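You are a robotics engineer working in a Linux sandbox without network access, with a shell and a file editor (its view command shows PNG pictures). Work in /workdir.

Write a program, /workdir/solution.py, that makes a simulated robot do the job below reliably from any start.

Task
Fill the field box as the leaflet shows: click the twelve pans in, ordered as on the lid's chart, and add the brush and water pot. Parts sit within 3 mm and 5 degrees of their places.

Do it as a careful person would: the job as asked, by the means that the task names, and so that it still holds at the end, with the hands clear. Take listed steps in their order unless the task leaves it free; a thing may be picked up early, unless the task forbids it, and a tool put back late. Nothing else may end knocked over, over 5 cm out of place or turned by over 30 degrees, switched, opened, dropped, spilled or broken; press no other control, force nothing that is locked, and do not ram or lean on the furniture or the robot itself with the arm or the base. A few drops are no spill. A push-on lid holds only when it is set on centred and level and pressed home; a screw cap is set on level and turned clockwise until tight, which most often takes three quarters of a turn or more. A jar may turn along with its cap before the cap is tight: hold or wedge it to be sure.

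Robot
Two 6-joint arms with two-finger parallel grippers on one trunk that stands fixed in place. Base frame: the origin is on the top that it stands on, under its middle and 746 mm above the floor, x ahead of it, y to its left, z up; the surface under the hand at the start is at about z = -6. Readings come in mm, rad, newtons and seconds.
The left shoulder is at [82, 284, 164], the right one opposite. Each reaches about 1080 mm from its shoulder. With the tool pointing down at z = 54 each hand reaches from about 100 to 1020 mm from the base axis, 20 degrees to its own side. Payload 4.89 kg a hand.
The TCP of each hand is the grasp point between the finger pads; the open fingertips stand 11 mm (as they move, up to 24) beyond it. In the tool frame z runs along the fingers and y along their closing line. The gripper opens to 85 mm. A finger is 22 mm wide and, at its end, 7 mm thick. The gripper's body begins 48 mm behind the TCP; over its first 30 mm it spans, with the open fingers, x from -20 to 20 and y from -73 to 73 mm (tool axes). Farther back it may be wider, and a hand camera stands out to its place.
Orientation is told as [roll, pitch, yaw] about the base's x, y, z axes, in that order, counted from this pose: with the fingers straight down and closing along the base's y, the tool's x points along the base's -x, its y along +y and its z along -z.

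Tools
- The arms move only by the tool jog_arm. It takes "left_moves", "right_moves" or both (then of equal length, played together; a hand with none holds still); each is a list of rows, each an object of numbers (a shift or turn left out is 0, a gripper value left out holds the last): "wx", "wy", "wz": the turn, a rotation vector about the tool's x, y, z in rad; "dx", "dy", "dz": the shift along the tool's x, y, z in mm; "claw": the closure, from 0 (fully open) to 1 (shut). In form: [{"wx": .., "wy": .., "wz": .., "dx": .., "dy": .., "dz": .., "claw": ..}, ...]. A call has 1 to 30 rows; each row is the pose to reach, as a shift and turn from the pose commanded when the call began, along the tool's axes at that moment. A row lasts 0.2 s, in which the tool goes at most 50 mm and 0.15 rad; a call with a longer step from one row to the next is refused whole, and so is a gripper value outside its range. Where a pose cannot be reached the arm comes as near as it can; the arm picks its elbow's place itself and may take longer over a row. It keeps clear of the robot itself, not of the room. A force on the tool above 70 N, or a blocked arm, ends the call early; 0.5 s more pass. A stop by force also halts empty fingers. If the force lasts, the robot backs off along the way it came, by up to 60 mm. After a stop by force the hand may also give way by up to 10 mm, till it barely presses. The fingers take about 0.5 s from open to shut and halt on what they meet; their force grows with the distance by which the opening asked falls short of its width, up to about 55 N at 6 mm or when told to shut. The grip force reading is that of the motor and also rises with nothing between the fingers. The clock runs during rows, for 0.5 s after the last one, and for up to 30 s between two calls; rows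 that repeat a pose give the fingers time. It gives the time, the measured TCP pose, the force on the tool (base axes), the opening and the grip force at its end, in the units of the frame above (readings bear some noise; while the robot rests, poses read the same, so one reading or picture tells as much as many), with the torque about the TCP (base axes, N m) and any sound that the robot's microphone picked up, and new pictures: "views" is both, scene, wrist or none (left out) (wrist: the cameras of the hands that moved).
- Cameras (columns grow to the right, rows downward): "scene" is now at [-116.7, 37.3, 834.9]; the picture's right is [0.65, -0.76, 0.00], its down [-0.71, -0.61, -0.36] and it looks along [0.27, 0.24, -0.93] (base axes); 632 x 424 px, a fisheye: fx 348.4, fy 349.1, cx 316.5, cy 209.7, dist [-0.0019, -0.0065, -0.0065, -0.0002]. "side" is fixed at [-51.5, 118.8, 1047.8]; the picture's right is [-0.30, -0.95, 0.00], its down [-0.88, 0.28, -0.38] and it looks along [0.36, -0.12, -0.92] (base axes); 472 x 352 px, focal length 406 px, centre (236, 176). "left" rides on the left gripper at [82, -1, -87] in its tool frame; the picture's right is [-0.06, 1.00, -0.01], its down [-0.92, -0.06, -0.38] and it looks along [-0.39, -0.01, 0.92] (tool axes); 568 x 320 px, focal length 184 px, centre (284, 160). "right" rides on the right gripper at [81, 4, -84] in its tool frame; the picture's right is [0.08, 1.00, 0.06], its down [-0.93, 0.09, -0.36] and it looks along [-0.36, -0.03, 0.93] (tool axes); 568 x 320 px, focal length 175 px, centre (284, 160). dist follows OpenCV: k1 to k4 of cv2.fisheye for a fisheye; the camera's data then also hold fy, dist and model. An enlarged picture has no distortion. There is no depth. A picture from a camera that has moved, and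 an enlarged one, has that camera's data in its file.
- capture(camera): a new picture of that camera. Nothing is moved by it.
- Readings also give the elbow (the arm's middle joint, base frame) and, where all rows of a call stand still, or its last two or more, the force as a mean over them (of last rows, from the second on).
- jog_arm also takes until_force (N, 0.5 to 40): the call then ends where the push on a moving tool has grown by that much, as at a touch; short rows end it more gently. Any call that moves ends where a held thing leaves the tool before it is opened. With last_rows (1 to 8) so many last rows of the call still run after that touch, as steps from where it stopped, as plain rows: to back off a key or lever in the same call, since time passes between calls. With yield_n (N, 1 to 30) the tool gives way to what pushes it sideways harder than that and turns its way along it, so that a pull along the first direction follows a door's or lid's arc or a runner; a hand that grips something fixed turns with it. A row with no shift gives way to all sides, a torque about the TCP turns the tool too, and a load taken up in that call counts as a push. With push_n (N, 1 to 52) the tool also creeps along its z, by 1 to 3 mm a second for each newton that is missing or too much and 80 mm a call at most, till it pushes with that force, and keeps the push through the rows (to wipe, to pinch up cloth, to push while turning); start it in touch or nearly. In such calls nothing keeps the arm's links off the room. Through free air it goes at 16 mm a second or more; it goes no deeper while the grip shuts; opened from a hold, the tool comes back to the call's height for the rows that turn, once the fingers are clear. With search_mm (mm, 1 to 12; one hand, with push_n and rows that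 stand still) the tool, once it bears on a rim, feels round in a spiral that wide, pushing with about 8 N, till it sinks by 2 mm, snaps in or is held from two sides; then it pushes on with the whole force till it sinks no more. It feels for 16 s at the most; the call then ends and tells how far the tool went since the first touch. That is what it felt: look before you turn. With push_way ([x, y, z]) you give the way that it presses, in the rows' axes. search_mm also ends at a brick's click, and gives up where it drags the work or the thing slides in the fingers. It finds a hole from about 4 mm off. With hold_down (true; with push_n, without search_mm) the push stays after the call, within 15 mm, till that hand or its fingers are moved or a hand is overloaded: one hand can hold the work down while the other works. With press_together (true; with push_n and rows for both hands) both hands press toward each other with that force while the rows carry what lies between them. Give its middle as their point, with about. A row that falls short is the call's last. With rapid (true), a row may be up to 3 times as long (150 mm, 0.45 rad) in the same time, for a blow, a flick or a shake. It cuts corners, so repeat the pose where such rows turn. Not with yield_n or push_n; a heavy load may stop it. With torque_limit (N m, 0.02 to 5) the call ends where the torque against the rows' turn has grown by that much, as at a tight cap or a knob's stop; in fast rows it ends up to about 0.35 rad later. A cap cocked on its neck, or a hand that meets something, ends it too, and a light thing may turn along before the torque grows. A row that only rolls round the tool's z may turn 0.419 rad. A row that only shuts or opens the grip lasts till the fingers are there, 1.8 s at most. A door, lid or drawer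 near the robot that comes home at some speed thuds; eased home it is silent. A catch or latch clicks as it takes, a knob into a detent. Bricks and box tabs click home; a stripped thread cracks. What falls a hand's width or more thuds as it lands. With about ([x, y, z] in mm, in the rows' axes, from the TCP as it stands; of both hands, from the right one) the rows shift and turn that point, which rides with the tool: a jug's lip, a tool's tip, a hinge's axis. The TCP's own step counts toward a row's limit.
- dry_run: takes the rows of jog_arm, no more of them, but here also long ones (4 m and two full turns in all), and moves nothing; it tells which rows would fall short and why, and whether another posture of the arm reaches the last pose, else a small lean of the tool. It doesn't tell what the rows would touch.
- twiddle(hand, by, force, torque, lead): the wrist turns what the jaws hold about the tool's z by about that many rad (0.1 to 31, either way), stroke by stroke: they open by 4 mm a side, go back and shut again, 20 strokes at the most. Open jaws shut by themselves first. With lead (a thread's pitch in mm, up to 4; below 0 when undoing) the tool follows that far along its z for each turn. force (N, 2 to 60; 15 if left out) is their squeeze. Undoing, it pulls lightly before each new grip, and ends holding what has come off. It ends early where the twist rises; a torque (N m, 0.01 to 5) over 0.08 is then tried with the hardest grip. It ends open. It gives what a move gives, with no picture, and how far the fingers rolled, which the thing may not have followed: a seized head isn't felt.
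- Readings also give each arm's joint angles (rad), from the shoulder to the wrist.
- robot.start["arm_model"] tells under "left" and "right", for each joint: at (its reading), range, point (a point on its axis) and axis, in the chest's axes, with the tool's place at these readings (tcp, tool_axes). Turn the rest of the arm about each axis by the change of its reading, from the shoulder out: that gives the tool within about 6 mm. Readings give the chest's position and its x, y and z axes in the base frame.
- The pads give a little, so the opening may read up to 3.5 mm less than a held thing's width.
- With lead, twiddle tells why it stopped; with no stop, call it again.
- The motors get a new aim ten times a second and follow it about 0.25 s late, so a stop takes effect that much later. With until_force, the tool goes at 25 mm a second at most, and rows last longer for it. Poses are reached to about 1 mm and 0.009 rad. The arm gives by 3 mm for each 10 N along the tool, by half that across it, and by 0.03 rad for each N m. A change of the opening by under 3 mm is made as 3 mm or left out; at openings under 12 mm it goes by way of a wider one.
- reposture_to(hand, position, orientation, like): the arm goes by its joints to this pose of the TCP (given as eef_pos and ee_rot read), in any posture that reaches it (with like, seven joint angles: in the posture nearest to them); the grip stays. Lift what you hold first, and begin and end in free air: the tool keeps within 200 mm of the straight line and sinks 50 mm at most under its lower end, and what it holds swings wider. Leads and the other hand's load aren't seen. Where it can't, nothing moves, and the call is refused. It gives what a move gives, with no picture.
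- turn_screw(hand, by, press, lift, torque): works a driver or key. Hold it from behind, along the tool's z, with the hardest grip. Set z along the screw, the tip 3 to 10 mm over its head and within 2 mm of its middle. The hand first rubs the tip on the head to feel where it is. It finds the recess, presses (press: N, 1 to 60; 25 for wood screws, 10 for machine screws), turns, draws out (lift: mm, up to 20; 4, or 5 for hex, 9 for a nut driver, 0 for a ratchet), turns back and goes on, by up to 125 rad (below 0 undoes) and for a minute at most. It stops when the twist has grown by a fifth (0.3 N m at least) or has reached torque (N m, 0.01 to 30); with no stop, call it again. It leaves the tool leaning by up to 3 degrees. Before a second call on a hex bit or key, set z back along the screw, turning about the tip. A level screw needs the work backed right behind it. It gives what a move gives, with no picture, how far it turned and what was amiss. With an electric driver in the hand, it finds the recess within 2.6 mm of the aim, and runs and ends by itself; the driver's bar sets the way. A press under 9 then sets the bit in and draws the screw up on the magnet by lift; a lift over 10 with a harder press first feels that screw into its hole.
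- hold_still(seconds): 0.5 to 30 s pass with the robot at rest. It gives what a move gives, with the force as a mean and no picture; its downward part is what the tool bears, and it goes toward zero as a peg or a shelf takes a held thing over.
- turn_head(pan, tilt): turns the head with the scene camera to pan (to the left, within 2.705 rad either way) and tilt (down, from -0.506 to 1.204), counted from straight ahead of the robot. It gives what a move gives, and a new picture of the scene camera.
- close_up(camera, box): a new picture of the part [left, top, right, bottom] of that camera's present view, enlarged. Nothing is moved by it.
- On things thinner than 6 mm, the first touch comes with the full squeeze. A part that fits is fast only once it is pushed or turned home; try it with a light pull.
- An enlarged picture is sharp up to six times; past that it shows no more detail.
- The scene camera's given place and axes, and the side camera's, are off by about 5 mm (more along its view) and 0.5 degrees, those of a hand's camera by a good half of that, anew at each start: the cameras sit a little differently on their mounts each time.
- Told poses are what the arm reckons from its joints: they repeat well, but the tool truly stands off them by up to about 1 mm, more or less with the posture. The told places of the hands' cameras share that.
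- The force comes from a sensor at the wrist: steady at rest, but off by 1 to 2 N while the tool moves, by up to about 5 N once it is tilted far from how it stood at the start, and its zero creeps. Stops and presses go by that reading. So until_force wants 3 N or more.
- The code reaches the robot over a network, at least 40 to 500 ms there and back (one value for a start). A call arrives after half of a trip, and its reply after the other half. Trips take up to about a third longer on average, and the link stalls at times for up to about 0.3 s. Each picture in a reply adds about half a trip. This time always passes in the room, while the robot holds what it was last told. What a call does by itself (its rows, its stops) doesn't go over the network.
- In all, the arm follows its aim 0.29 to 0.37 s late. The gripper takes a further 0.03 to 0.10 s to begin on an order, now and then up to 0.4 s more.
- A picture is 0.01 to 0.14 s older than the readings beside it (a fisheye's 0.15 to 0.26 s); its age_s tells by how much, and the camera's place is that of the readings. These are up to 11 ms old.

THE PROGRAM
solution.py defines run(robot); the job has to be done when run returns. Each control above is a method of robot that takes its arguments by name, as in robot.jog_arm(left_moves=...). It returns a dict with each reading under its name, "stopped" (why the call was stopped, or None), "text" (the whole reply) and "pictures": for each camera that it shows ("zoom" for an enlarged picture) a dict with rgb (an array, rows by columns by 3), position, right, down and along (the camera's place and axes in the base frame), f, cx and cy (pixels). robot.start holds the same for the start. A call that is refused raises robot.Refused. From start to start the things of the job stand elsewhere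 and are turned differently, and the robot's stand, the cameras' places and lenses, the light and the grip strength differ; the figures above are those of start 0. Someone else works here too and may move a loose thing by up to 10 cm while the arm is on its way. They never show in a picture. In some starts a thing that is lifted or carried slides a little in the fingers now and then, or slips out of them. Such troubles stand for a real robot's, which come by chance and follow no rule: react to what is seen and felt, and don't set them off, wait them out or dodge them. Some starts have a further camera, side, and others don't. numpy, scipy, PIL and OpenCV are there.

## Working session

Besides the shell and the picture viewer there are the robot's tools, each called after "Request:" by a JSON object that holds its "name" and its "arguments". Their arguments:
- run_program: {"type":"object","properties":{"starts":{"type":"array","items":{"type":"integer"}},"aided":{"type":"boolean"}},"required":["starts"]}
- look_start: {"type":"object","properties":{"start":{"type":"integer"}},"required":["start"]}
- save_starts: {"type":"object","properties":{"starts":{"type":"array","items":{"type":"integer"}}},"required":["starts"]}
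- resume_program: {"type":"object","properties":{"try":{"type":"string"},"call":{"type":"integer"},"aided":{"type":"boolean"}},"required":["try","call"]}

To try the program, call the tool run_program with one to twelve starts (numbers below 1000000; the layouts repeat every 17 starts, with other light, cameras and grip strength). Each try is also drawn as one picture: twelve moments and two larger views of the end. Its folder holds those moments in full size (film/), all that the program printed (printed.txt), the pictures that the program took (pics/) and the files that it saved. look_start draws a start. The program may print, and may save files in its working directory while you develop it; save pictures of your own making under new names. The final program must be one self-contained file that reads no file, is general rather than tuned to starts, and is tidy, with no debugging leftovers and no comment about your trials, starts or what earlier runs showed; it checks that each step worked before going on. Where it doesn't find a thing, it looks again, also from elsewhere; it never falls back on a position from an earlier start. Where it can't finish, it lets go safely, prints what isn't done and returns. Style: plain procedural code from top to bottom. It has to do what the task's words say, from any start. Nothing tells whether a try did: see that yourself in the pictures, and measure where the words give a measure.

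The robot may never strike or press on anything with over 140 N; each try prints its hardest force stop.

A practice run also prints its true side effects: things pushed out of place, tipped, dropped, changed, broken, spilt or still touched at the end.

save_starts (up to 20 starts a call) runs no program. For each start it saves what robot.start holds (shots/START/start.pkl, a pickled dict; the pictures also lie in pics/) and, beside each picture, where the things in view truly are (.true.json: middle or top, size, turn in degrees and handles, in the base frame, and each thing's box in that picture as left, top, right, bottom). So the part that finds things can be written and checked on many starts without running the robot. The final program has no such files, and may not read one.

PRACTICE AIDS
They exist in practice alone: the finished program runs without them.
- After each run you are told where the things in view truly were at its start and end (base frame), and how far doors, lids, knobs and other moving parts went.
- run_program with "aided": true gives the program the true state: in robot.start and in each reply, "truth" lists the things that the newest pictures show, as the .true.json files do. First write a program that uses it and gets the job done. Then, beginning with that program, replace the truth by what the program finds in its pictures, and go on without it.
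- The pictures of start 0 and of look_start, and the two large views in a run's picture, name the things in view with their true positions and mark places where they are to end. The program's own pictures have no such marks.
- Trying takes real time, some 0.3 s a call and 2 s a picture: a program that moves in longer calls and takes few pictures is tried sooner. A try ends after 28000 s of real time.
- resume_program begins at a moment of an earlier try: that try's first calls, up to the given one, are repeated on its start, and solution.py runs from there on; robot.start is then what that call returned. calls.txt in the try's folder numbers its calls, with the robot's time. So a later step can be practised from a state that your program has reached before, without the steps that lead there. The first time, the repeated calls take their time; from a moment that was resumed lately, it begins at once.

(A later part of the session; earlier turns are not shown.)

```bash
cd /workdir/dev && ls -la . src && wc -l src/* && cat src/a_base.py src/b_plan.py
```

```text
.:
total 16936
drwxr-xr-x 4 agent agent    4096 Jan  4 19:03 .
drwxr-xr-x 8 agent agent    4096 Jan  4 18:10 ..
-rw-r--r-- 1 agent agent 1632482 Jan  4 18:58 a.png
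-rw-r--r-- 1 agent agent  760966 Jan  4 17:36 b.png
-rw-r--r-- 1 agent agent     182 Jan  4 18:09 build.sh
-rw-r--r-- 1 agent agent    2613 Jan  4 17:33 cal.pkl
-rw-r--r-- 1 agent agent   30190 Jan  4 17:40 col.pkl
-rw-r--r-- 1 agent agent    1412 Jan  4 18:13 data.py
-rw-r--r-- 1 agent agent    5534 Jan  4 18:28 debug.py
-rw-r--r-- 1 agent agent    2016 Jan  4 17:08 e1.py
-rw-r--r-- 1 agent agent    2718 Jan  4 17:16 e2.py
-rw-r--r-- 1 agent agent    3389 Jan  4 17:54 e3.py
-rw-r--r-- 1 agent agent     562 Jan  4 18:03 e4.py
-rw-r--r-- 1 agent agent     430 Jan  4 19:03 e5.py
-rw-r--r-- 1 agent agent     687 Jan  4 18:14 ed.py
-rw-r--r-- 1 agent agent    3396 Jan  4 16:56 fit0.py
-rw-r--r-- 1 agent agent      30 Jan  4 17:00 last.sh
-rw-r--r-- 1 agent agent     349 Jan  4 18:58 lg.sh
-rw-r--r-- 1 agent agent    2226 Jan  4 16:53 lib.py
-rw-r--r-- 1 agent agent    7414 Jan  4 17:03 lib2.py
-rw-r--r-- 1 agent agent 2739006 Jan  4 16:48 m1.png
-rw-r--r-- 1 agent agent 2383845 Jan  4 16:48 m2.png
-rw-r--r-- 1 agent agent 3869989 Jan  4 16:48 m3.png
-rw-r--r-- 1 agent agent 5781284 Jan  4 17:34 mean.npy
-rw-r--r-- 1 agent agent     590 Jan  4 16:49 mont.py
-rw-r--r-- 1 agent agent    1079 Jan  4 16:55 ortho.py
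-rw-r--r-- 1 agent agent     750 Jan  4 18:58 press.py
-rw-r--r-- 1 agent agent     256 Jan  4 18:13 pv.py
drwxr-xr-x 2 agent agent    4096 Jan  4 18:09 src
drwxr-xr-x 2 agent agent    4096 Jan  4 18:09 src_v0
-rw-r--r-- 1 agent agent     688 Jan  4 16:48 summ.py
-rw-r--r-- 1 agent agent     588 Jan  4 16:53 summ2.py
-rw-r--r-- 1 agent agent     987 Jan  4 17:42 summ3.py
-rw-r--r-- 1 agent agent     560 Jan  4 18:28 t.py
-rw-r--r-- 1 agent agent    2222 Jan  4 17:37 t2.py
-rw-r--r-- 1 agent agent    1344 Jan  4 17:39 t3.py
-rw-r--r-- 1 agent agent     516 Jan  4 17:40 t4.py
-rw-r--r-- 1 agent agent     244 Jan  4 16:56 x0.pkl

src:
total 68
drwxr-xr-x 2 agent agent  4096 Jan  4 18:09 .
drwxr-xr-x 4 agent agent  4096 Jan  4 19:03 ..
-rw-r--r-- 1 agent agent  7319 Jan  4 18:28 a_base.py
-rw-r--r-- 1 agent agent  6459 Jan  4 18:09 b_plan.py
-rw-r--r-- 1 agent agent  9342 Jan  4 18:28 c_fit.py
-rw-r--r-- 1 agent agent  4992 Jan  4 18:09 d_way.py
-rw-r--r-- 1 agent agent  8583 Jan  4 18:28 e_find.py
-rw-r--r-- 1 agent agent 11176 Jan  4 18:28 f_job.py
  201 src/a_base.py
  136 src/b_plan.py
  175 src/c_fit.py
  112 src/d_way.py
  186 src/e_find.py
  241 src/f_job.py
 1051 total
"""Fills a watercolour field box: twelve pans as on the lid's chart, then the brush, then the water pot.

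Lengths are in mm. A pose is [x, y, z, roll, pitch, yaw] in the base frame. The box is [x, y, z, yaw, size]:
the middle of its steel plate, with x toward the pot's ring and y toward the lid, and a factor on all nominal sizes.
"""
from itertools import product
from types import SimpleNamespace

import cv2
import numpy as np
from scipy.ndimage import distance_transform_edt
from scipy.optimize import linear_sum_assignment
from scipy.spatial.distance import cdist
from scipy.spatial.transform import Rotation

SIDE = {'left': 1, 'right': -1}
TOOL_DOWN = np.diag([-1.0, 1.0, -1.0])

UPPER_ARM, FOREARM, HAND_LENGTH, WRIST_BACK, WRIST_ASIDE = 425, 392, 242, 100, 134
WIDE = 85
HOVER = 55

# Next to the brush's cradles the fingers hold a pan off centre; in this order they overhang only empty seats.
SEATS = [(row, column) for row in (1, -1) for column in (0, 1, 3, 2, 4, 5)]
OFF_CENTRE = (-4, 4, 0, -4, 4, 0)
HANDLE_HALF, HANDLE_RADIUS = 56.2, 5.5

# The pose of a pan or pot is that of its top, the brush's that of its handle's middle, x toward the bristles.
SHAPES = {
    'pan': SimpleNamespace(ends=(-9.5, 9.5), width=30, height=10.4, grip_depth=5.5, grip_turns=4),
    'brush': SimpleNamespace(ends=(-56.2, 96.6), width=11.4, height=5.7, grip_depth=3, grip_turns=2),
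    'pot': SimpleNamespace(ends=(-21, 21), width=42, height=34, grip_depth=15, grip_turns=8),
}


def turn_z(angle):
    return Rotation.from_euler('z', angle).as_matrix()


def wrap(angle, period=2 * np.pi):
    return (angle + period / 2) % period - period / 2


def tool_axes(pose):
    return Rotation.from_euler('xyz', pose[3:]).as_matrix() @ TOOL_DOWN


def turn_of(pose):
    return Rotation.from_euler('xyz', pose[3:6])


def level_pose(point, yaw):
    return np.r_[point, 0.0, 0.0, yaw]


def raised(pose, height):
    return pose + [0, 0, height, 0, 0, 0]


def placed(pose, points):
    return pose[:3] + np.asarray(points, float) @ turn_of(pose).as_matrix().T


def chained(pose, step):
    return np.r_[placed(pose, step[:3]), (turn_of(pose) * turn_of(step)).as_euler('xyz')]


def inverse(pose):
    back = turn_of(pose).inv()
    return np.r_[-back.apply(pose[:3]), back.as_euler('xyz')]


def apart(first, second):
    return np.linalg.norm(first[:2] - second[:2])


def in_box(box, points):
    """Base coordinates of points given in the box's own frame at its nominal size."""
    return box[:3] + box[4] * np.asarray(points, float) @ turn_z(box[3]).T


def fingertip(opening):
    """How far the fingertips stand beyond the TCP."""
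    return np.sqrt(57.15 ** 2 - (opening / 2 - 5.3) ** 2) - 32.5


def measured(job, hand):
    pose = np.r_[job.reading[hand + '_eef_pos'], job.reading[hand + '_ee_rot']]
    if hand in job.aim:
        pose[5] = job.aim[hand][5] + wrap(pose[5] - job.aim[hand][5])
    return pose


def split_way(start, goals, shift, turn):
    poses = []
    for goal in goals:
        change = goal - start
        count = int(max(np.linalg.norm(change[:3]) / shift, np.linalg.norm(change[3:]) / turn)) + 1
        poses += [start + change * (i + 1) / count for i in range(count)]
        start = goal
    return poses


def as_rows(start, poses, opening=None):
    axes = tool_axes(start)
    rows, last = [], np.zeros(3)
    for pose in poses:
        turn = Rotation.from_matrix(axes.T @ tool_axes(pose)).as_rotvec()
        long_way = turn * (1 - 2 * np.pi / (np.linalg.norm(turn) + 1e-9))
        last = long_way if np.linalg.norm(long_way - last) < np.linalg.norm(turn - last) else turn
        rows.append(dict(zip(('dx', 'dy', 'dz', 'wx', 'wy', 'wz'), np.r_[(pose - start)[:3] @ axes, last].tolist())))
        if opening is not None:
            rows[-1]['claw'] = float(np.clip(1 - opening / WIDE, 0, 1))
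    return rows


def move(job, hand, goals, opening=None, step=40, settle=3, **limits):
    """Moves the hand through the goals; tells whether it got to the last one."""
    poses = split_way(job.aim[hand], goals, step, 0.135) + [goals[-1]] * settle
    for first in range(0, len(poses), 22):
        batch = poses[first:first + 22]
        job.reading = job.robot.jog_arm(**{hand + '_moves': as_rows(job.aim[hand], batch, opening)}, **limits)
        job.heard += str(job.reading.get('heard', ''))
        pose = measured(job, hand)
        job.aim[hand] = batch[-1].copy()
        miss = abs(pose - batch[-1])
        if job.reading['stopped'] or miss[:3].max() > 15 or miss[3:].max() > 0.06:
            job.aim[hand] = np.where(miss > [1.5, 1.5, 0, 0.02, 0.02, 0.02], pose, batch[-1])
            return False
    return True


def in_reach(job, hand, goals):
    rows = as_rows(job.aim[hand], split_way(job.aim[hand], goals, 400, 1.2))
    return 'fall short' not in job.robot.dry_run(**{hand + '_moves': rows})['text']


def as_view(picture):
    return SimpleNamespace(
        rgb=picture['rgb'].astype(np.float32), origin=np.array(picture['position'], float), f=picture['f'],
        axes=np.array([picture['right'], picture['down'], picture['along']], float).T,
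        centre=np.array([picture['cx'], picture['cy']]), fisheye=picture.get('model') == 'fisheye')


def project(view, points):
    local = (np.asarray(points, float) - view.origin) @ view.axes
    flat = local[..., :2] / np.maximum(local[..., 2:], 1.0)
    if view.fisheye:
        radius = np.linalg.norm(flat, axis=-1, keepdims=True) + 1e-9
        flat = flat * np.arctan(radius) / radius
    return view.centre + view.f * flat


def rays(view, pixels):
    return np.concatenate([(pixels - view.centre) / view.f, np.ones(pixels.shape[:-1] + (1,))], -1) @ view.axes.T


def on_level(view, pixels, height):
    ray = rays(view, pixels)
    return view.origin + ray * (height - view.origin[2]) / ray[..., 2:]


def corrected(view, fix):
    return SimpleNamespace(**dict(vars(view), origin=view.origin + view.axes @ fix[:3],
                                  axes=view.axes @ Rotation.from_rotvec(fix[3:]).as_matrix()))


def sample(image, pixels):
    pixels = np.clip(pixels - 0.5, -9, 9999).astype(np.float32)
    return cv2.remap(image, pixels[..., 0], pixels[..., 1], cv2.INTER_LINEAR, borderValue=(np.nan,) * 3)


def square(centre, half):
    return centre + half * np.array([[1, 1, 0], [1, -1, 0], [-1, 1, 0], [-1, -1, 0]])


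def circle(radius, count=64):
    angles = np.arange(count) * 2 * np.pi / count
    return radius * np.c_[np.cos(angles), np.sin(angles), np.zeros(count)]


def lens(job, camera):
    """The camera as it stands now, without a new picture."""
    view = job.lens[camera]
    if camera not in SIDE:
        return view
    pose = measured(job, camera)
    axes = tool_axes(pose)
    return SimpleNamespace(**dict(vars(view), origin=pose[:3] + axes @ view.origin, axes=axes @ view.axes))


def look(job, camera, points):
    """An enlarged picture that takes in the points."""
    whole = lens(job, camera)
    pixels = project(whole, points)
    size = np.array(whole.rgb.shape[1::-1])
    low = np.clip(pixels.min(0), 0, size - 30)
    high = np.clip(pixels.max(0), low + 30, size)
    view = as_view(job.robot.close_up(camera=camera, box=[int(v) for v in (*low, *high)])['pictures']['zoom'])
    view.camera = camera
    return corrected(view, job.fix.get(camera, np.zeros(6)))


def plan_of(views, centre, half, grain):
    """The views as one picture from straight above, true to scale at the centre's height."""
    corner = centre - np.r_[half, 0]
    x, y = np.meshgrid(np.arange(0, 2 * half[0], grain), np.arange(0, 2 * half[1], grain))
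    points = corner + np.stack([x, y, 0 * x], -1)
    rgb = np.zeros(points.shape, np.float32)
    inset = np.ones(x.shape)
    for view in views:
        pixels = project(view, points)
        margin = np.minimum(pixels, view.rgb.shape[1::-1] - pixels).min(-1)
        blur = 0.35 * grain * view.f / np.linalg.norm(centre - view.origin)
        better = margin > inset
        rgb[better] = sample(cv2.GaussianBlur(view.rgb, (0, 0), blur), pixels)[better]
        inset[better] = margin[better]
    seen = inset > 1
    nearest = distance_transform_edt(~seen, return_distances=False, return_indices=True)
    return SimpleNamespace(rgb=rgb[tuple(nearest)], points=points, seen=seen, grain=grain)


def scan(plan, image, angles, score):
    """Scores every place of the plan at every angle; gives the best score and its angle for each place.

    score gets mean(x, y, length, width), the image's mean over that rectangle of the turned frame.
    """
    size = int(np.hypot(*image.shape)) + 2
    best, best_angle = np.full(image.shape, -np.inf, np.float32), np.zeros(image.shape)
    for angle in angles:
        turn = turn_z(angle)[:2, :2]
        shift = np.array(image.shape[::-1]) / 2 - turn @ [size / 2, size / 2]
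        turned = cv2.warpAffine(image, np.c_[turn, shift], (size, size), borderMode=cv2.BORDER_REPLICATE,
                                flags=cv2.INTER_LINEAR | cv2.WARP_INVERSE_MAP)
        blurred = {}

        def mean(x, y, length, width):
            kernel = tuple(int(side / plan.grain / 2) * 2 + 1 for side in (length, width))
            if kernel not in blurred:
                blurred[kernel] = cv2.blur(turned, kernel)
            return cv2.warpAffine(blurred[kernel], np.c_[turn, shift - turn @ [x, y] / plan.grain],
                                  image.shape[::-1], borderMode=cv2.BORDER_REPLICATE)

        value = score(mean)
        best_angle[value > best] = angle
        best = np.maximum(best, value)
    return np.where(plan.seen, best, -np.inf), best_angle


def peaks(plan, scores, angles, least, spacing, most):
    scores, found = scores.copy(), []
    while len(found) < most and scores.max() > least:
        row, column = np.unravel_index(scores.argmax(), scores.shape)
        found.append((plan.points[row, column].copy(), angles[row, column], scores[row, column]))
        cv2.circle(scores, (int(column), int(row)), int(spacing / plan.grain), least, -1)
    return found


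def whiteness(rgb):
    return np.log(rgb.min(-1) + 25)


def redness(rgb):
    return np.log((rgb[..., 0] + 8) / (rgb[..., 1] + 8))


def spot_box(views, centre, half, angles, scales):
    """The box is a pale plate and a pale chart, each in a dark frame, with a dark ring at one end."""
    plan = plan_of(views, centre, half, 2.0)
    image = np.log(plan.rgb.max(-1) + 25)
    found = []
    for s in scales:
        def score(mean):
            steps = [mean(0, s * inner, 140, 2) - mean(0, s * outer, 140, 2)
                     for inner, outer in ((-53, -61), (53, 61), (182, 190))]
            steps += [mean(s * side * 79, s * y, 2, 90) - mean(s * side * 86, s * y, 2, 90)
                      for side in (1, -1) for y in (0, 128)]
            steps.append(mean(0, 0, 120, 14) - mean(s * 117, 0, 30, 30))
            return np.minimum(steps, 0.8).mean(0)
        found += [(*peak, s) for peak in peaks(plan, *scan(plan, image, angles, score), 0.35, 50, 1)]
    return max(found, key=lambda peak: peak[2], default=None)


def spot_leaflet(views, table):
    """The leaflet's foot is a pale margin between its dark edge and its printed border."""
    plan = plan_of(views, np.array([500, 0, table]), (220, 500), 1.5)

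    def margin(mean, y, width):
        pale = mean(5, y, 1, width)
        return np.minimum(pale - mean(-0.5, y, 1, width), 0.3) + 4 * np.minimum(pale - mean(9.5, y, 1, width), 0.06)

    def score(mean):
        along = sum(margin(mean, y, 70) for y in range(-175, 176, 70))
        ends = sum(margin(mean, side * 195, 24) - abs(margin(mean, side * 224, 24)) for side in (1, -1))
        return (along + ends) / 8
    angles = np.radians(np.arange(-30, 30, 0.5))
    return peaks(plan, *scan(plan, whiteness(plan.rgb), angles, score), 0.2, 30, 1)


def spot_table_edge(views, table, side):
    plan = plan_of(views, np.array([520, side * 630, table]), (200, 170), 2.0)

    def score(mean):
        return np.min([abs(mean(x, 4, 90, 2) - mean(x, -4, 90, 2)) for x in (-135, -45, 45, 135)], 0)
    plan.seen &= abs(plan.points[..., 0] - 520) < 2
    return peaks(plan, *scan(plan, np.log(plan.rgb[..., 0] + 25), np.radians(np.arange(-20, 20)), score), 0.12, 20, 1)


def spot_pans(plan, s):
    def score(mean):
        steps = [mean(side * 8.95 * s, 0, 1, 21) - mean(side * 6.2 * s, 0, 1, 21) for side in (1, -1)]
        steps += [mean(0, side * 14.45 * s, 11, 1) - mean(0, side * 11.7 * s, 11, 1) for side in (1, -1)]
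        return np.min(steps, 0)
    return peaks(plan, *scan(plan, whiteness(plan.rgb), np.radians(np.arange(0, 180, 6)), score), 0.08, 14, 200)


def spot_brush(plan, s):
    def score(mean):
        return np.min([mean(x * s, 0, 20, 5) - np.maximum(mean(x * s, 9, 20, 2), mean(x * s, -9, 20, 2))
                       for x in (-45, -15, 15, 45)], 0)
    return peaks(plan, *scan(plan, redness(plan.rgb), np.radians(np.arange(0, 180, 3)), score), 0.4, 60, 3)


def spot_pots(plans, s):
    """The pot's rim is two circles of edges, whichever side of them is the brighter."""
    grain = plans[0].grain
    span = np.arange(-int(24 / grain), int(24 / grain) + 1) * grain
    offset = span + 1j * span[:, None]
    ring = sum(np.exp(-((abs(offset) - radius * s) / 0.7) ** 2) for radius in (18.5, 21))
    kernel = ring / ring.sum() * np.exp(2j * np.angle(offset))
    edge = 0
    for plan in plans:
        image = cv2.GaussianBlur(np.log(plan.rgb + 25), (0, 0), 0.7)
        slope = cv2.Sobel(image, -1, 1, 0) + 1j * cv2.Sobel(image, -1, 0, 1)
        edge = edge + (slope ** 2).sum(-1) / ((abs(slope) ** 2).sum(-1) + 0.05) / len(plans)
    scores = sum(cv2.filter2D(share(edge).copy(), -1, share(kernel).copy()) for share in (np.real, np.imag))
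    return peaks(plans[0], scores, 0 * scores, 0.5, 35, 3)
```

```bash
cd /workdir/dev && cat src/c_fit.py src/d_way.py
```

```text
def rectangle(half_x, half_y, count, corner):
    """Points along a rectangle's sides, and the outward direction at each."""
    along, one = np.linspace(-1, 1, count), np.ones(count)
    points = [np.c_[along * (half_x - corner), one * half_y, 0 * one],
              np.c_[one * half_x, along * (half_y - corner), 0 * one]]
    normals = np.repeat([[0, 1, 0], [1, 0, 0], [0, -1, 0], [-1, 0, 0]], count, axis=0)
    return np.vstack(points + [-side for side in points]), normals


def first_steps(colours, level, least):
    """Where the level first rises clearly along each row of colours."""
    complete = np.isfinite(colours).all((1, 2))
    colours = np.nan_to_num(colours)
    rows = np.arange(len(colours))
    rise = level(colours[:, 14:-6]) - level(colours[:, 6:-14])
    clear = rise > np.maximum(least, 0.5 * rise.max(1, keepdims=True))
    first = clear.argmax(1) + 10
    near = first[:, None] + np.arange(-4, 11)
    change = colours[rows, first + 5] - colours[rows, first - 4]
    slope = (np.gradient(colours, axis=1)[rows[:, None], near] * change[:, None]).sum(-1)
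    weights = np.maximum(slope, 0) ** 3 + 1e-9
    return (weights * near).sum(1) / weights.sum(1), complete & clear.any(1)


def fit_outline(views, image_of, outline, level, least, guess, slack, reaches, within=0.35):
    """Fits a flat outline to the edges in the views; slack tells how far each value may be off its guess.

    Gives the values and, for each view, which points of the outline lie on an edge.
    """
    points, normals = outline
    values, slack = np.array(guess, float), np.array(slack, float)
    for reach in reaches:
        edges = []
        for view in views:
            at = image_of(values, view, points)
            across = (image_of(values, view, points + np.cross([0, 0, 1], normals)) - at) @ [[0, 1], [-1, 0]]
            across /= ((image_of(values, view, points + normals) - at) * across).sum(1, keepdims=True) + 1e-9
            step = np.clip(np.median(np.linalg.norm(across, axis=1)) / 4, 0.1, 0.25)
            offsets = np.arange(-reach - 10 * step, reach + 10.5 * step, step)
            lines = image_of(values, view, points[:, None] + offsets[:, None] * normals[:, None])
            index, found = first_steps(sample(cv2.GaussianBlur(view.rgb, (0, 0), 0.7), lines), level, least)
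            edges.append((image_of(values, view, points + (offsets[0] + step * index)[:, None] * normals), across, found))
        found = np.concatenate([edge[2] for edge in edges])

        def misses(values):
            return np.concatenate([((image_of(values, view, points) - pixels) * across).sum(1)
                                   for view, (pixels, across, _) in zip(views, edges)])

        for tolerance in np.geomspace(reach, 1.5 * step, 7):
            miss = misses(values)
            slopes = np.array([misses(values + nudge) - miss for nudge in np.diag(slack) * 1e-4]) * 1e4
            weights = 10 * found / (1 + (miss / tolerance) ** 2) ** 2
            pull = slopes @ (weights * miss) + (values - guess) / (slack + 1e-12)
            values -= slack * np.linalg.solve((slopes * weights) @ slopes.T + np.eye(len(slack)), pull)
    return values, (found & (abs(misses(values)) < max(within, 3 * step))).reshape(len(views), -1)


def fit_box(views, guess, slack):
    """Fits the steel plate. The values are x, y, z, yaw and size, then a correction of the camera."""
    points, normals = rectangle(83, 57.85, 40, 4)
    eye = (views[0].origin - guess[:3]) @ turn_z(guess[3]) / guess[4]
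    open_to_view = ((eye - points) * normals).sum(1) < 0.03 * eye[2]
    points, normals = points[open_to_view], normals[open_to_view]
    values, hits = fit_outline(views, lambda v, view, p: project(corrected(view, v[5:]), in_box(v, p)),
                               (points, normals), lambda rgb: -whiteness(rgb), 0.3,
                               np.r_[guess, np.zeros(6)][:11], np.r_[slack, np.zeros(6)][:11], (5, 3, 1.5))
    sides = np.c_[normals[:, 0] != 0, normals[:, 1] > 0, normals[:, 1] < 0]
    return values, (hits @ sides.astype(int)).min()


def fit_pan(views, guess, slack, s):
    """Fits the edge of the paint, into which the white rim blurs a little; gives the pose and how well it was seen."""
    half = s * np.array([8.4, 13.9, 1])
    pixel = np.linalg.norm(views[0].origin - guess[:3]) / views[0].f
    values, hits = fit_outline(views, lambda v, view, p: project(view, placed(v, p * (1 - v[6] / half))),
                               rectangle(*half[:2], 16, 2), whiteness, 0.1, np.r_[guess, 0.3 * pixel],
                               np.r_[slack, 0.3 * pixel], (3, 1.5, 1))
    return values[:6], hits.mean()


def fit_brush(views, guess, slack, s):
    """Fits the red handle; gives the brush's pose and how well it was seen."""
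    def image_of(pose, view, points):
        axis = placed(pose, [1, 0, 0]) - pose[:3]
        side = np.cross(view.origin - pose[:3], axis)
        side /= np.linalg.norm(side)
        if (view.origin - pose[:3]) @ axis < -HANDLE_HALF * s:
            points = np.where(points[..., :1] < 0, points * [1, 1, -1], points)
        return project(view, pose[:3] + s * points @ [axis, side, np.cross(axis, side)])

    sides = [[x, side * HANDLE_RADIUS, 0] for side in (1, -1) for x in np.linspace(-50, 52, 20)]
    ends = [[end * HANDLE_HALF, y, z] for end, z in ((-1, 3.5), (1, HANDLE_RADIUS)) for y in np.linspace(-1.5, 1.5, 6)]
    normals = np.repeat([[0, 1, 0], [0, -1, 0], [-1, 0, 0], [1, 0, 0]], [20, 20, 6, 6], axis=0)
    pose, hits = fit_outline(views, image_of, (np.array(sides + ends), normals), lambda rgb: -redness(rgb), 0.15,
                             guess, slack, (5, 3, 2), 0.7)
    return pose, min(hits[:, :40].mean(), 2 * hits[:, 40:].mean())


def fit_pot(views, guess, slack, s):
    """Fits the rim, height by height; gives the pot's pose and how well it was seen."""
    found = [(guess[:3], 0, 0)]
    for height in np.arange(-slack[2], slack[2] + 0.1, 0.7):
        plans = [plan_of([view], guess[:3] + [0, 0, height], (36, 36), 0.4) for view in views]
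        found += spot_pots(plans, s)
    point, _, score = max(found, key=lambda peak: peak[2])
    return level_pose(point, guess[5]), score


FITS = {'pan': fit_pan, 'brush': fit_brush, 'pot': fit_pot}


def patch(view, pose, half_x, half_y):
    x, y = np.meshgrid(np.linspace(-half_x, half_x, 40), np.linspace(-half_y, half_y, 40))
    return np.nan_to_num(sample(view.rgb, project(view, placed(pose, np.stack([x, y, 0 * x], -1))))).reshape(-1, 3)


def best_view(views, point):
    def inset(view):
        pixel = project(view, point)
        return min(*pixel, *(view.rgb.shape[1::-1] - pixel))
    return max(views, key=inset)


def read_chart(views, box):
    """The colours of the twelve swatches as shares of the paper's white, and that white."""
    colours, whites = [], []
    for row, column in SEATS:
        pose = level_pose(in_box(box, [(column - 2.5) * 25.8, 130.5 + 26.5 * row, 0]), box[3])
        view = best_view(views, pose[:3])
        colours.append(np.median(patch(view, pose, 7, 13), 0))
        whites.append(np.percentile(patch(view, pose, 14.5 * box[4], 21 * box[4]), 85, 0) + 1)
    return (np.divide(colours, whites) - 0.08) / 0.92, np.median(whites, 0)


def colour_gaps(job, view, pose):
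    """How unlike each swatch the paint of this pan is."""
    swatches, white = job.chart[view.camera]
    if view.camera in SIDE:
        rim = sample(view.rgb, project(view, placed(pose, job.box[4] * rectangle(8.95, 14.45, 16, 2)[0]))[None])[0]
        white = white * ((np.median(np.nan_to_num(rim), 0) + 1) / white).max()
    colour = np.median(patch(view, pose, 6, 11), 0) / white
    return np.linalg.norm(np.geomspace(1 / 1.3, 1.3, 9)[:, None, None] * colour - swatches, axis=2).min(0)


def find_pans(views, centre, half, s):
    fits = [fit_pan([best_view(views, point)], level_pose(point, yaw), [5, 5, 1, 0, 0, 0.2], s)
            for point, yaw, _ in spot_pans(plan_of(views, centre + [0, 0, 13], half, 1.0), s)]
    return [pose for pose, share in fits if share > 0.8]


def find_brushes(views, centre, half, s):
    """The bristles are at that end of the handle which goes on in yellow and then brown."""
    poses = []
    for point, yaw, _ in spot_brush(plan_of(views, centre + [0, 0, 9], half, 1.5), s):
        x, y = np.meshgrid(np.arange(-130, 131.0) * s, [-10, -2, 0, 2, 10])
        points = placed(level_pose(point, yaw), np.stack([x, y, 0 * x], -1))
        strips = np.ma.masked_invalid([sample(view.rgb, project(view, points)) for view in views])
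        strip = strips.mean(0).filled(50)
        line = strip[1:4].mean(0)
        middle = 100 + np.convolve(redness(line), np.ones(113), 'same')[100:161].argmax()
        yellow = np.log((line[:, 1] + 8) / (line[:, 2] + 8))
        odd = abs(np.log((line + 8) / (strip[[0, 4]] + 8))).sum(-1).min(0)
        ends = [yellow[middle + end * 65] + odd[middle + end * np.arange(60, 88)].mean() for end in (1, -1)]
        poses.append(level_pose(points[2, middle], yaw + np.pi * np.argmax(ends)))
    return poses


def find_pots(views, centre, half, s):
    plan = plan_of(views, centre + [0, 0, 37 * s], half, 1.0)
    return [level_pose(point, 0) for point, _, score in spot_pots([plan], s) if score > 0.62]


FINDS = {'pan': find_pans, 'brush': find_brushes, 'pot': find_pots}


def place_of(job, part):
    return level_pose(in_box(job.box, part.place), job.box[3])


def outline_of(job, kind, pose):
    (back, front), width = SHAPES[kind].ends, SHAPES[kind].width
    points = circle(front) if kind == 'pot' else rectangle((front - back) / 2, width / 2, 16, 0)[0]
    return placed(pose, job.box[4] * (points + [(front + back) / 2, 0, 0]))


def obstacles(job, but=None):
    """Points on the tops of all things known to be on the table."""
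    frame = rectangle(87, 62, 20, 0)[0]
    box = np.vstack([frame + [0, 0, 14], frame + [0, 128, 6], circle(25) + [114.7, 0, 6]])
    return np.vstack([job.leaflet, in_box(job.box, box)]
                     + [outline_of(job, thing.kind, thing.pose) for thing in job.things if thing is not but]
                     + [outline_of(job, part.kind, place_of(job, part)) for part in job.parts if part.done])


def heading(job, hand, wrist):
    x, y = wrist[:2] - job.shoulder[hand][:2]
    return np.arctan2(y, x) + SIDE[hand] * np.arcsin(min(WRIST_ASIDE / np.hypot(x, y), 0.95))


def unwound(job, hand, pose):
    """The same pose, its yaw counted so that the last joint stays within its range."""
    angle = heading(job, hand, placed(pose, [0, 0, HAND_LENGTH]))
    return np.r_[pose[:5], angle + wrap(pose[5] - angle)]


def arm_balls(job, hand, pose):
    """Middles and radii of balls round the camera, the gripper, the wrist's joints and the elbow."""
    camera, gripper, flange, wrist = placed(pose, [[-85, 0, 100], [10, 0, 100], [0, 0, 170], [0, 0, HAND_LENGTH]])
    across = turn_z(heading(job, hand, wrist))[:, 1]
    ahead = np.cross(across, wrist - flange)
    middle = wrist - WRIST_BACK * ahead / np.linalg.norm(ahead)
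    outer = middle + SIDE[hand] * WRIST_ASIDE * across
    reach = outer - job.shoulder[hand]
    length = np.linalg.norm(reach)
    bend = np.arccos(min((UPPER_ARM ** 2 + length ** 2 - FOREARM ** 2) / (2 * UPPER_ARM * length), 1))
    elbow = job.shoulder[hand] + Rotation.from_rotvec(-bend * across).apply(reach) * UPPER_ARM / length
    return np.array([camera, gripper, flange, wrist, middle, outer, elbow]), np.array([30, 60, 50, 60, 60, 60, 65])


def arm_gap(job, hand, pose, points):
    """The least distance of the arm from the points and from the table's ends, where a wall may stand."""
    balls, radii = arm_balls(job, hand, pose)
    gaps = [cdist(balls, points).min(1)] + [(point - balls) @ outward + 10 for point, outward in job.ends.values()]
    return (gaps - radii).min()


def finger_gap(pose, opening, points):
    x, y, z = ((points - pose[:3]) @ tool_axes(pose)).T
    blocks = ((11, opening / 2 + 7, fingertip(opening)), (14, opening / 2 + 22, fingertip(opening) - 16))
    return min(np.max([abs(x) - half_x, abs(y) - half_y, z - end], 0).min() for half_x, half_y, end in blocks)


def ways_to(job, hand, goal):
    """Ways to the goal, the best first: straight, or along the free lane between the robot and the leaflet."""
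    start = job.aim[hand]
    high = max(start[2], goal[2])
    ways = [[np.r_[start[:2], high, start[3:]], np.r_[goal[:2], high, goal[3:]], goal]]
    for near, far in ((280, 360), (350, 400)):
        entry, leave = (np.r_[np.clip(pose[:2], [near, -300], [far, 300]), pose[2:]] for pose in (start, goal))
        ways.append([entry, leave, goal])
    if apart(start, goal) > 150:
        ways.append(ways.pop(0))

    def lack(way):
        least = min(arm_gap(job, hand, pose, job.leaflet) for pose in split_way(start, way, 30, 0.2))
        return round(max(10 - least, 0) / 10)
    return sorted(ways, key=lack)


def travel(job, hand, goal, opening=None, onward=None):
    """Takes the hand to the goal, provided that it can go on from there to the pose onward."""
    park(job, 'left' if hand == 'right' else 'right')
    goal = unwound(job, hand, goal)
    beyond = [] if onward is None else [np.r_[onward[:5], goal[5] + wrap(onward[5] - goal[5])]]
    for way in ways_to(job, hand, goal):
        if in_reach(job, hand, way + beyond):
            job.busy = hand
            return move(job, hand, way, opening)
    return False


def rest_pose(hand):
    return level_pose([470, SIDE[hand] * 280, 450], 0)


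def park(job, hand):
    """Takes the hand high up, out of the way of the other hand and of the head's view."""
    if job.busy == hand:
        for way in ways_to(job, hand, rest_pose(hand)):
            if in_reach(job, hand, way) and move(job, hand, way):
                break
        else:
            move(job, hand, [raised(job.aim[hand], 100), rest_pose(hand)])
        job.busy = None


def shift(job, hand, goal, opening=None, **how):
    """A short straight move."""
    return move(job, hand, [np.r_[goal[:5], job.aim[hand][5] + wrap(goal[5] - job.aim[hand][5])]], opening, **how)


def lower(job, hand, goal, step):
    """Goes down toward the goal till something is touched; gives the height that is left."""
    shift(job, hand, goal, step=step, until_force=4)
    return measured(job, hand)[2] - goal[2]
```

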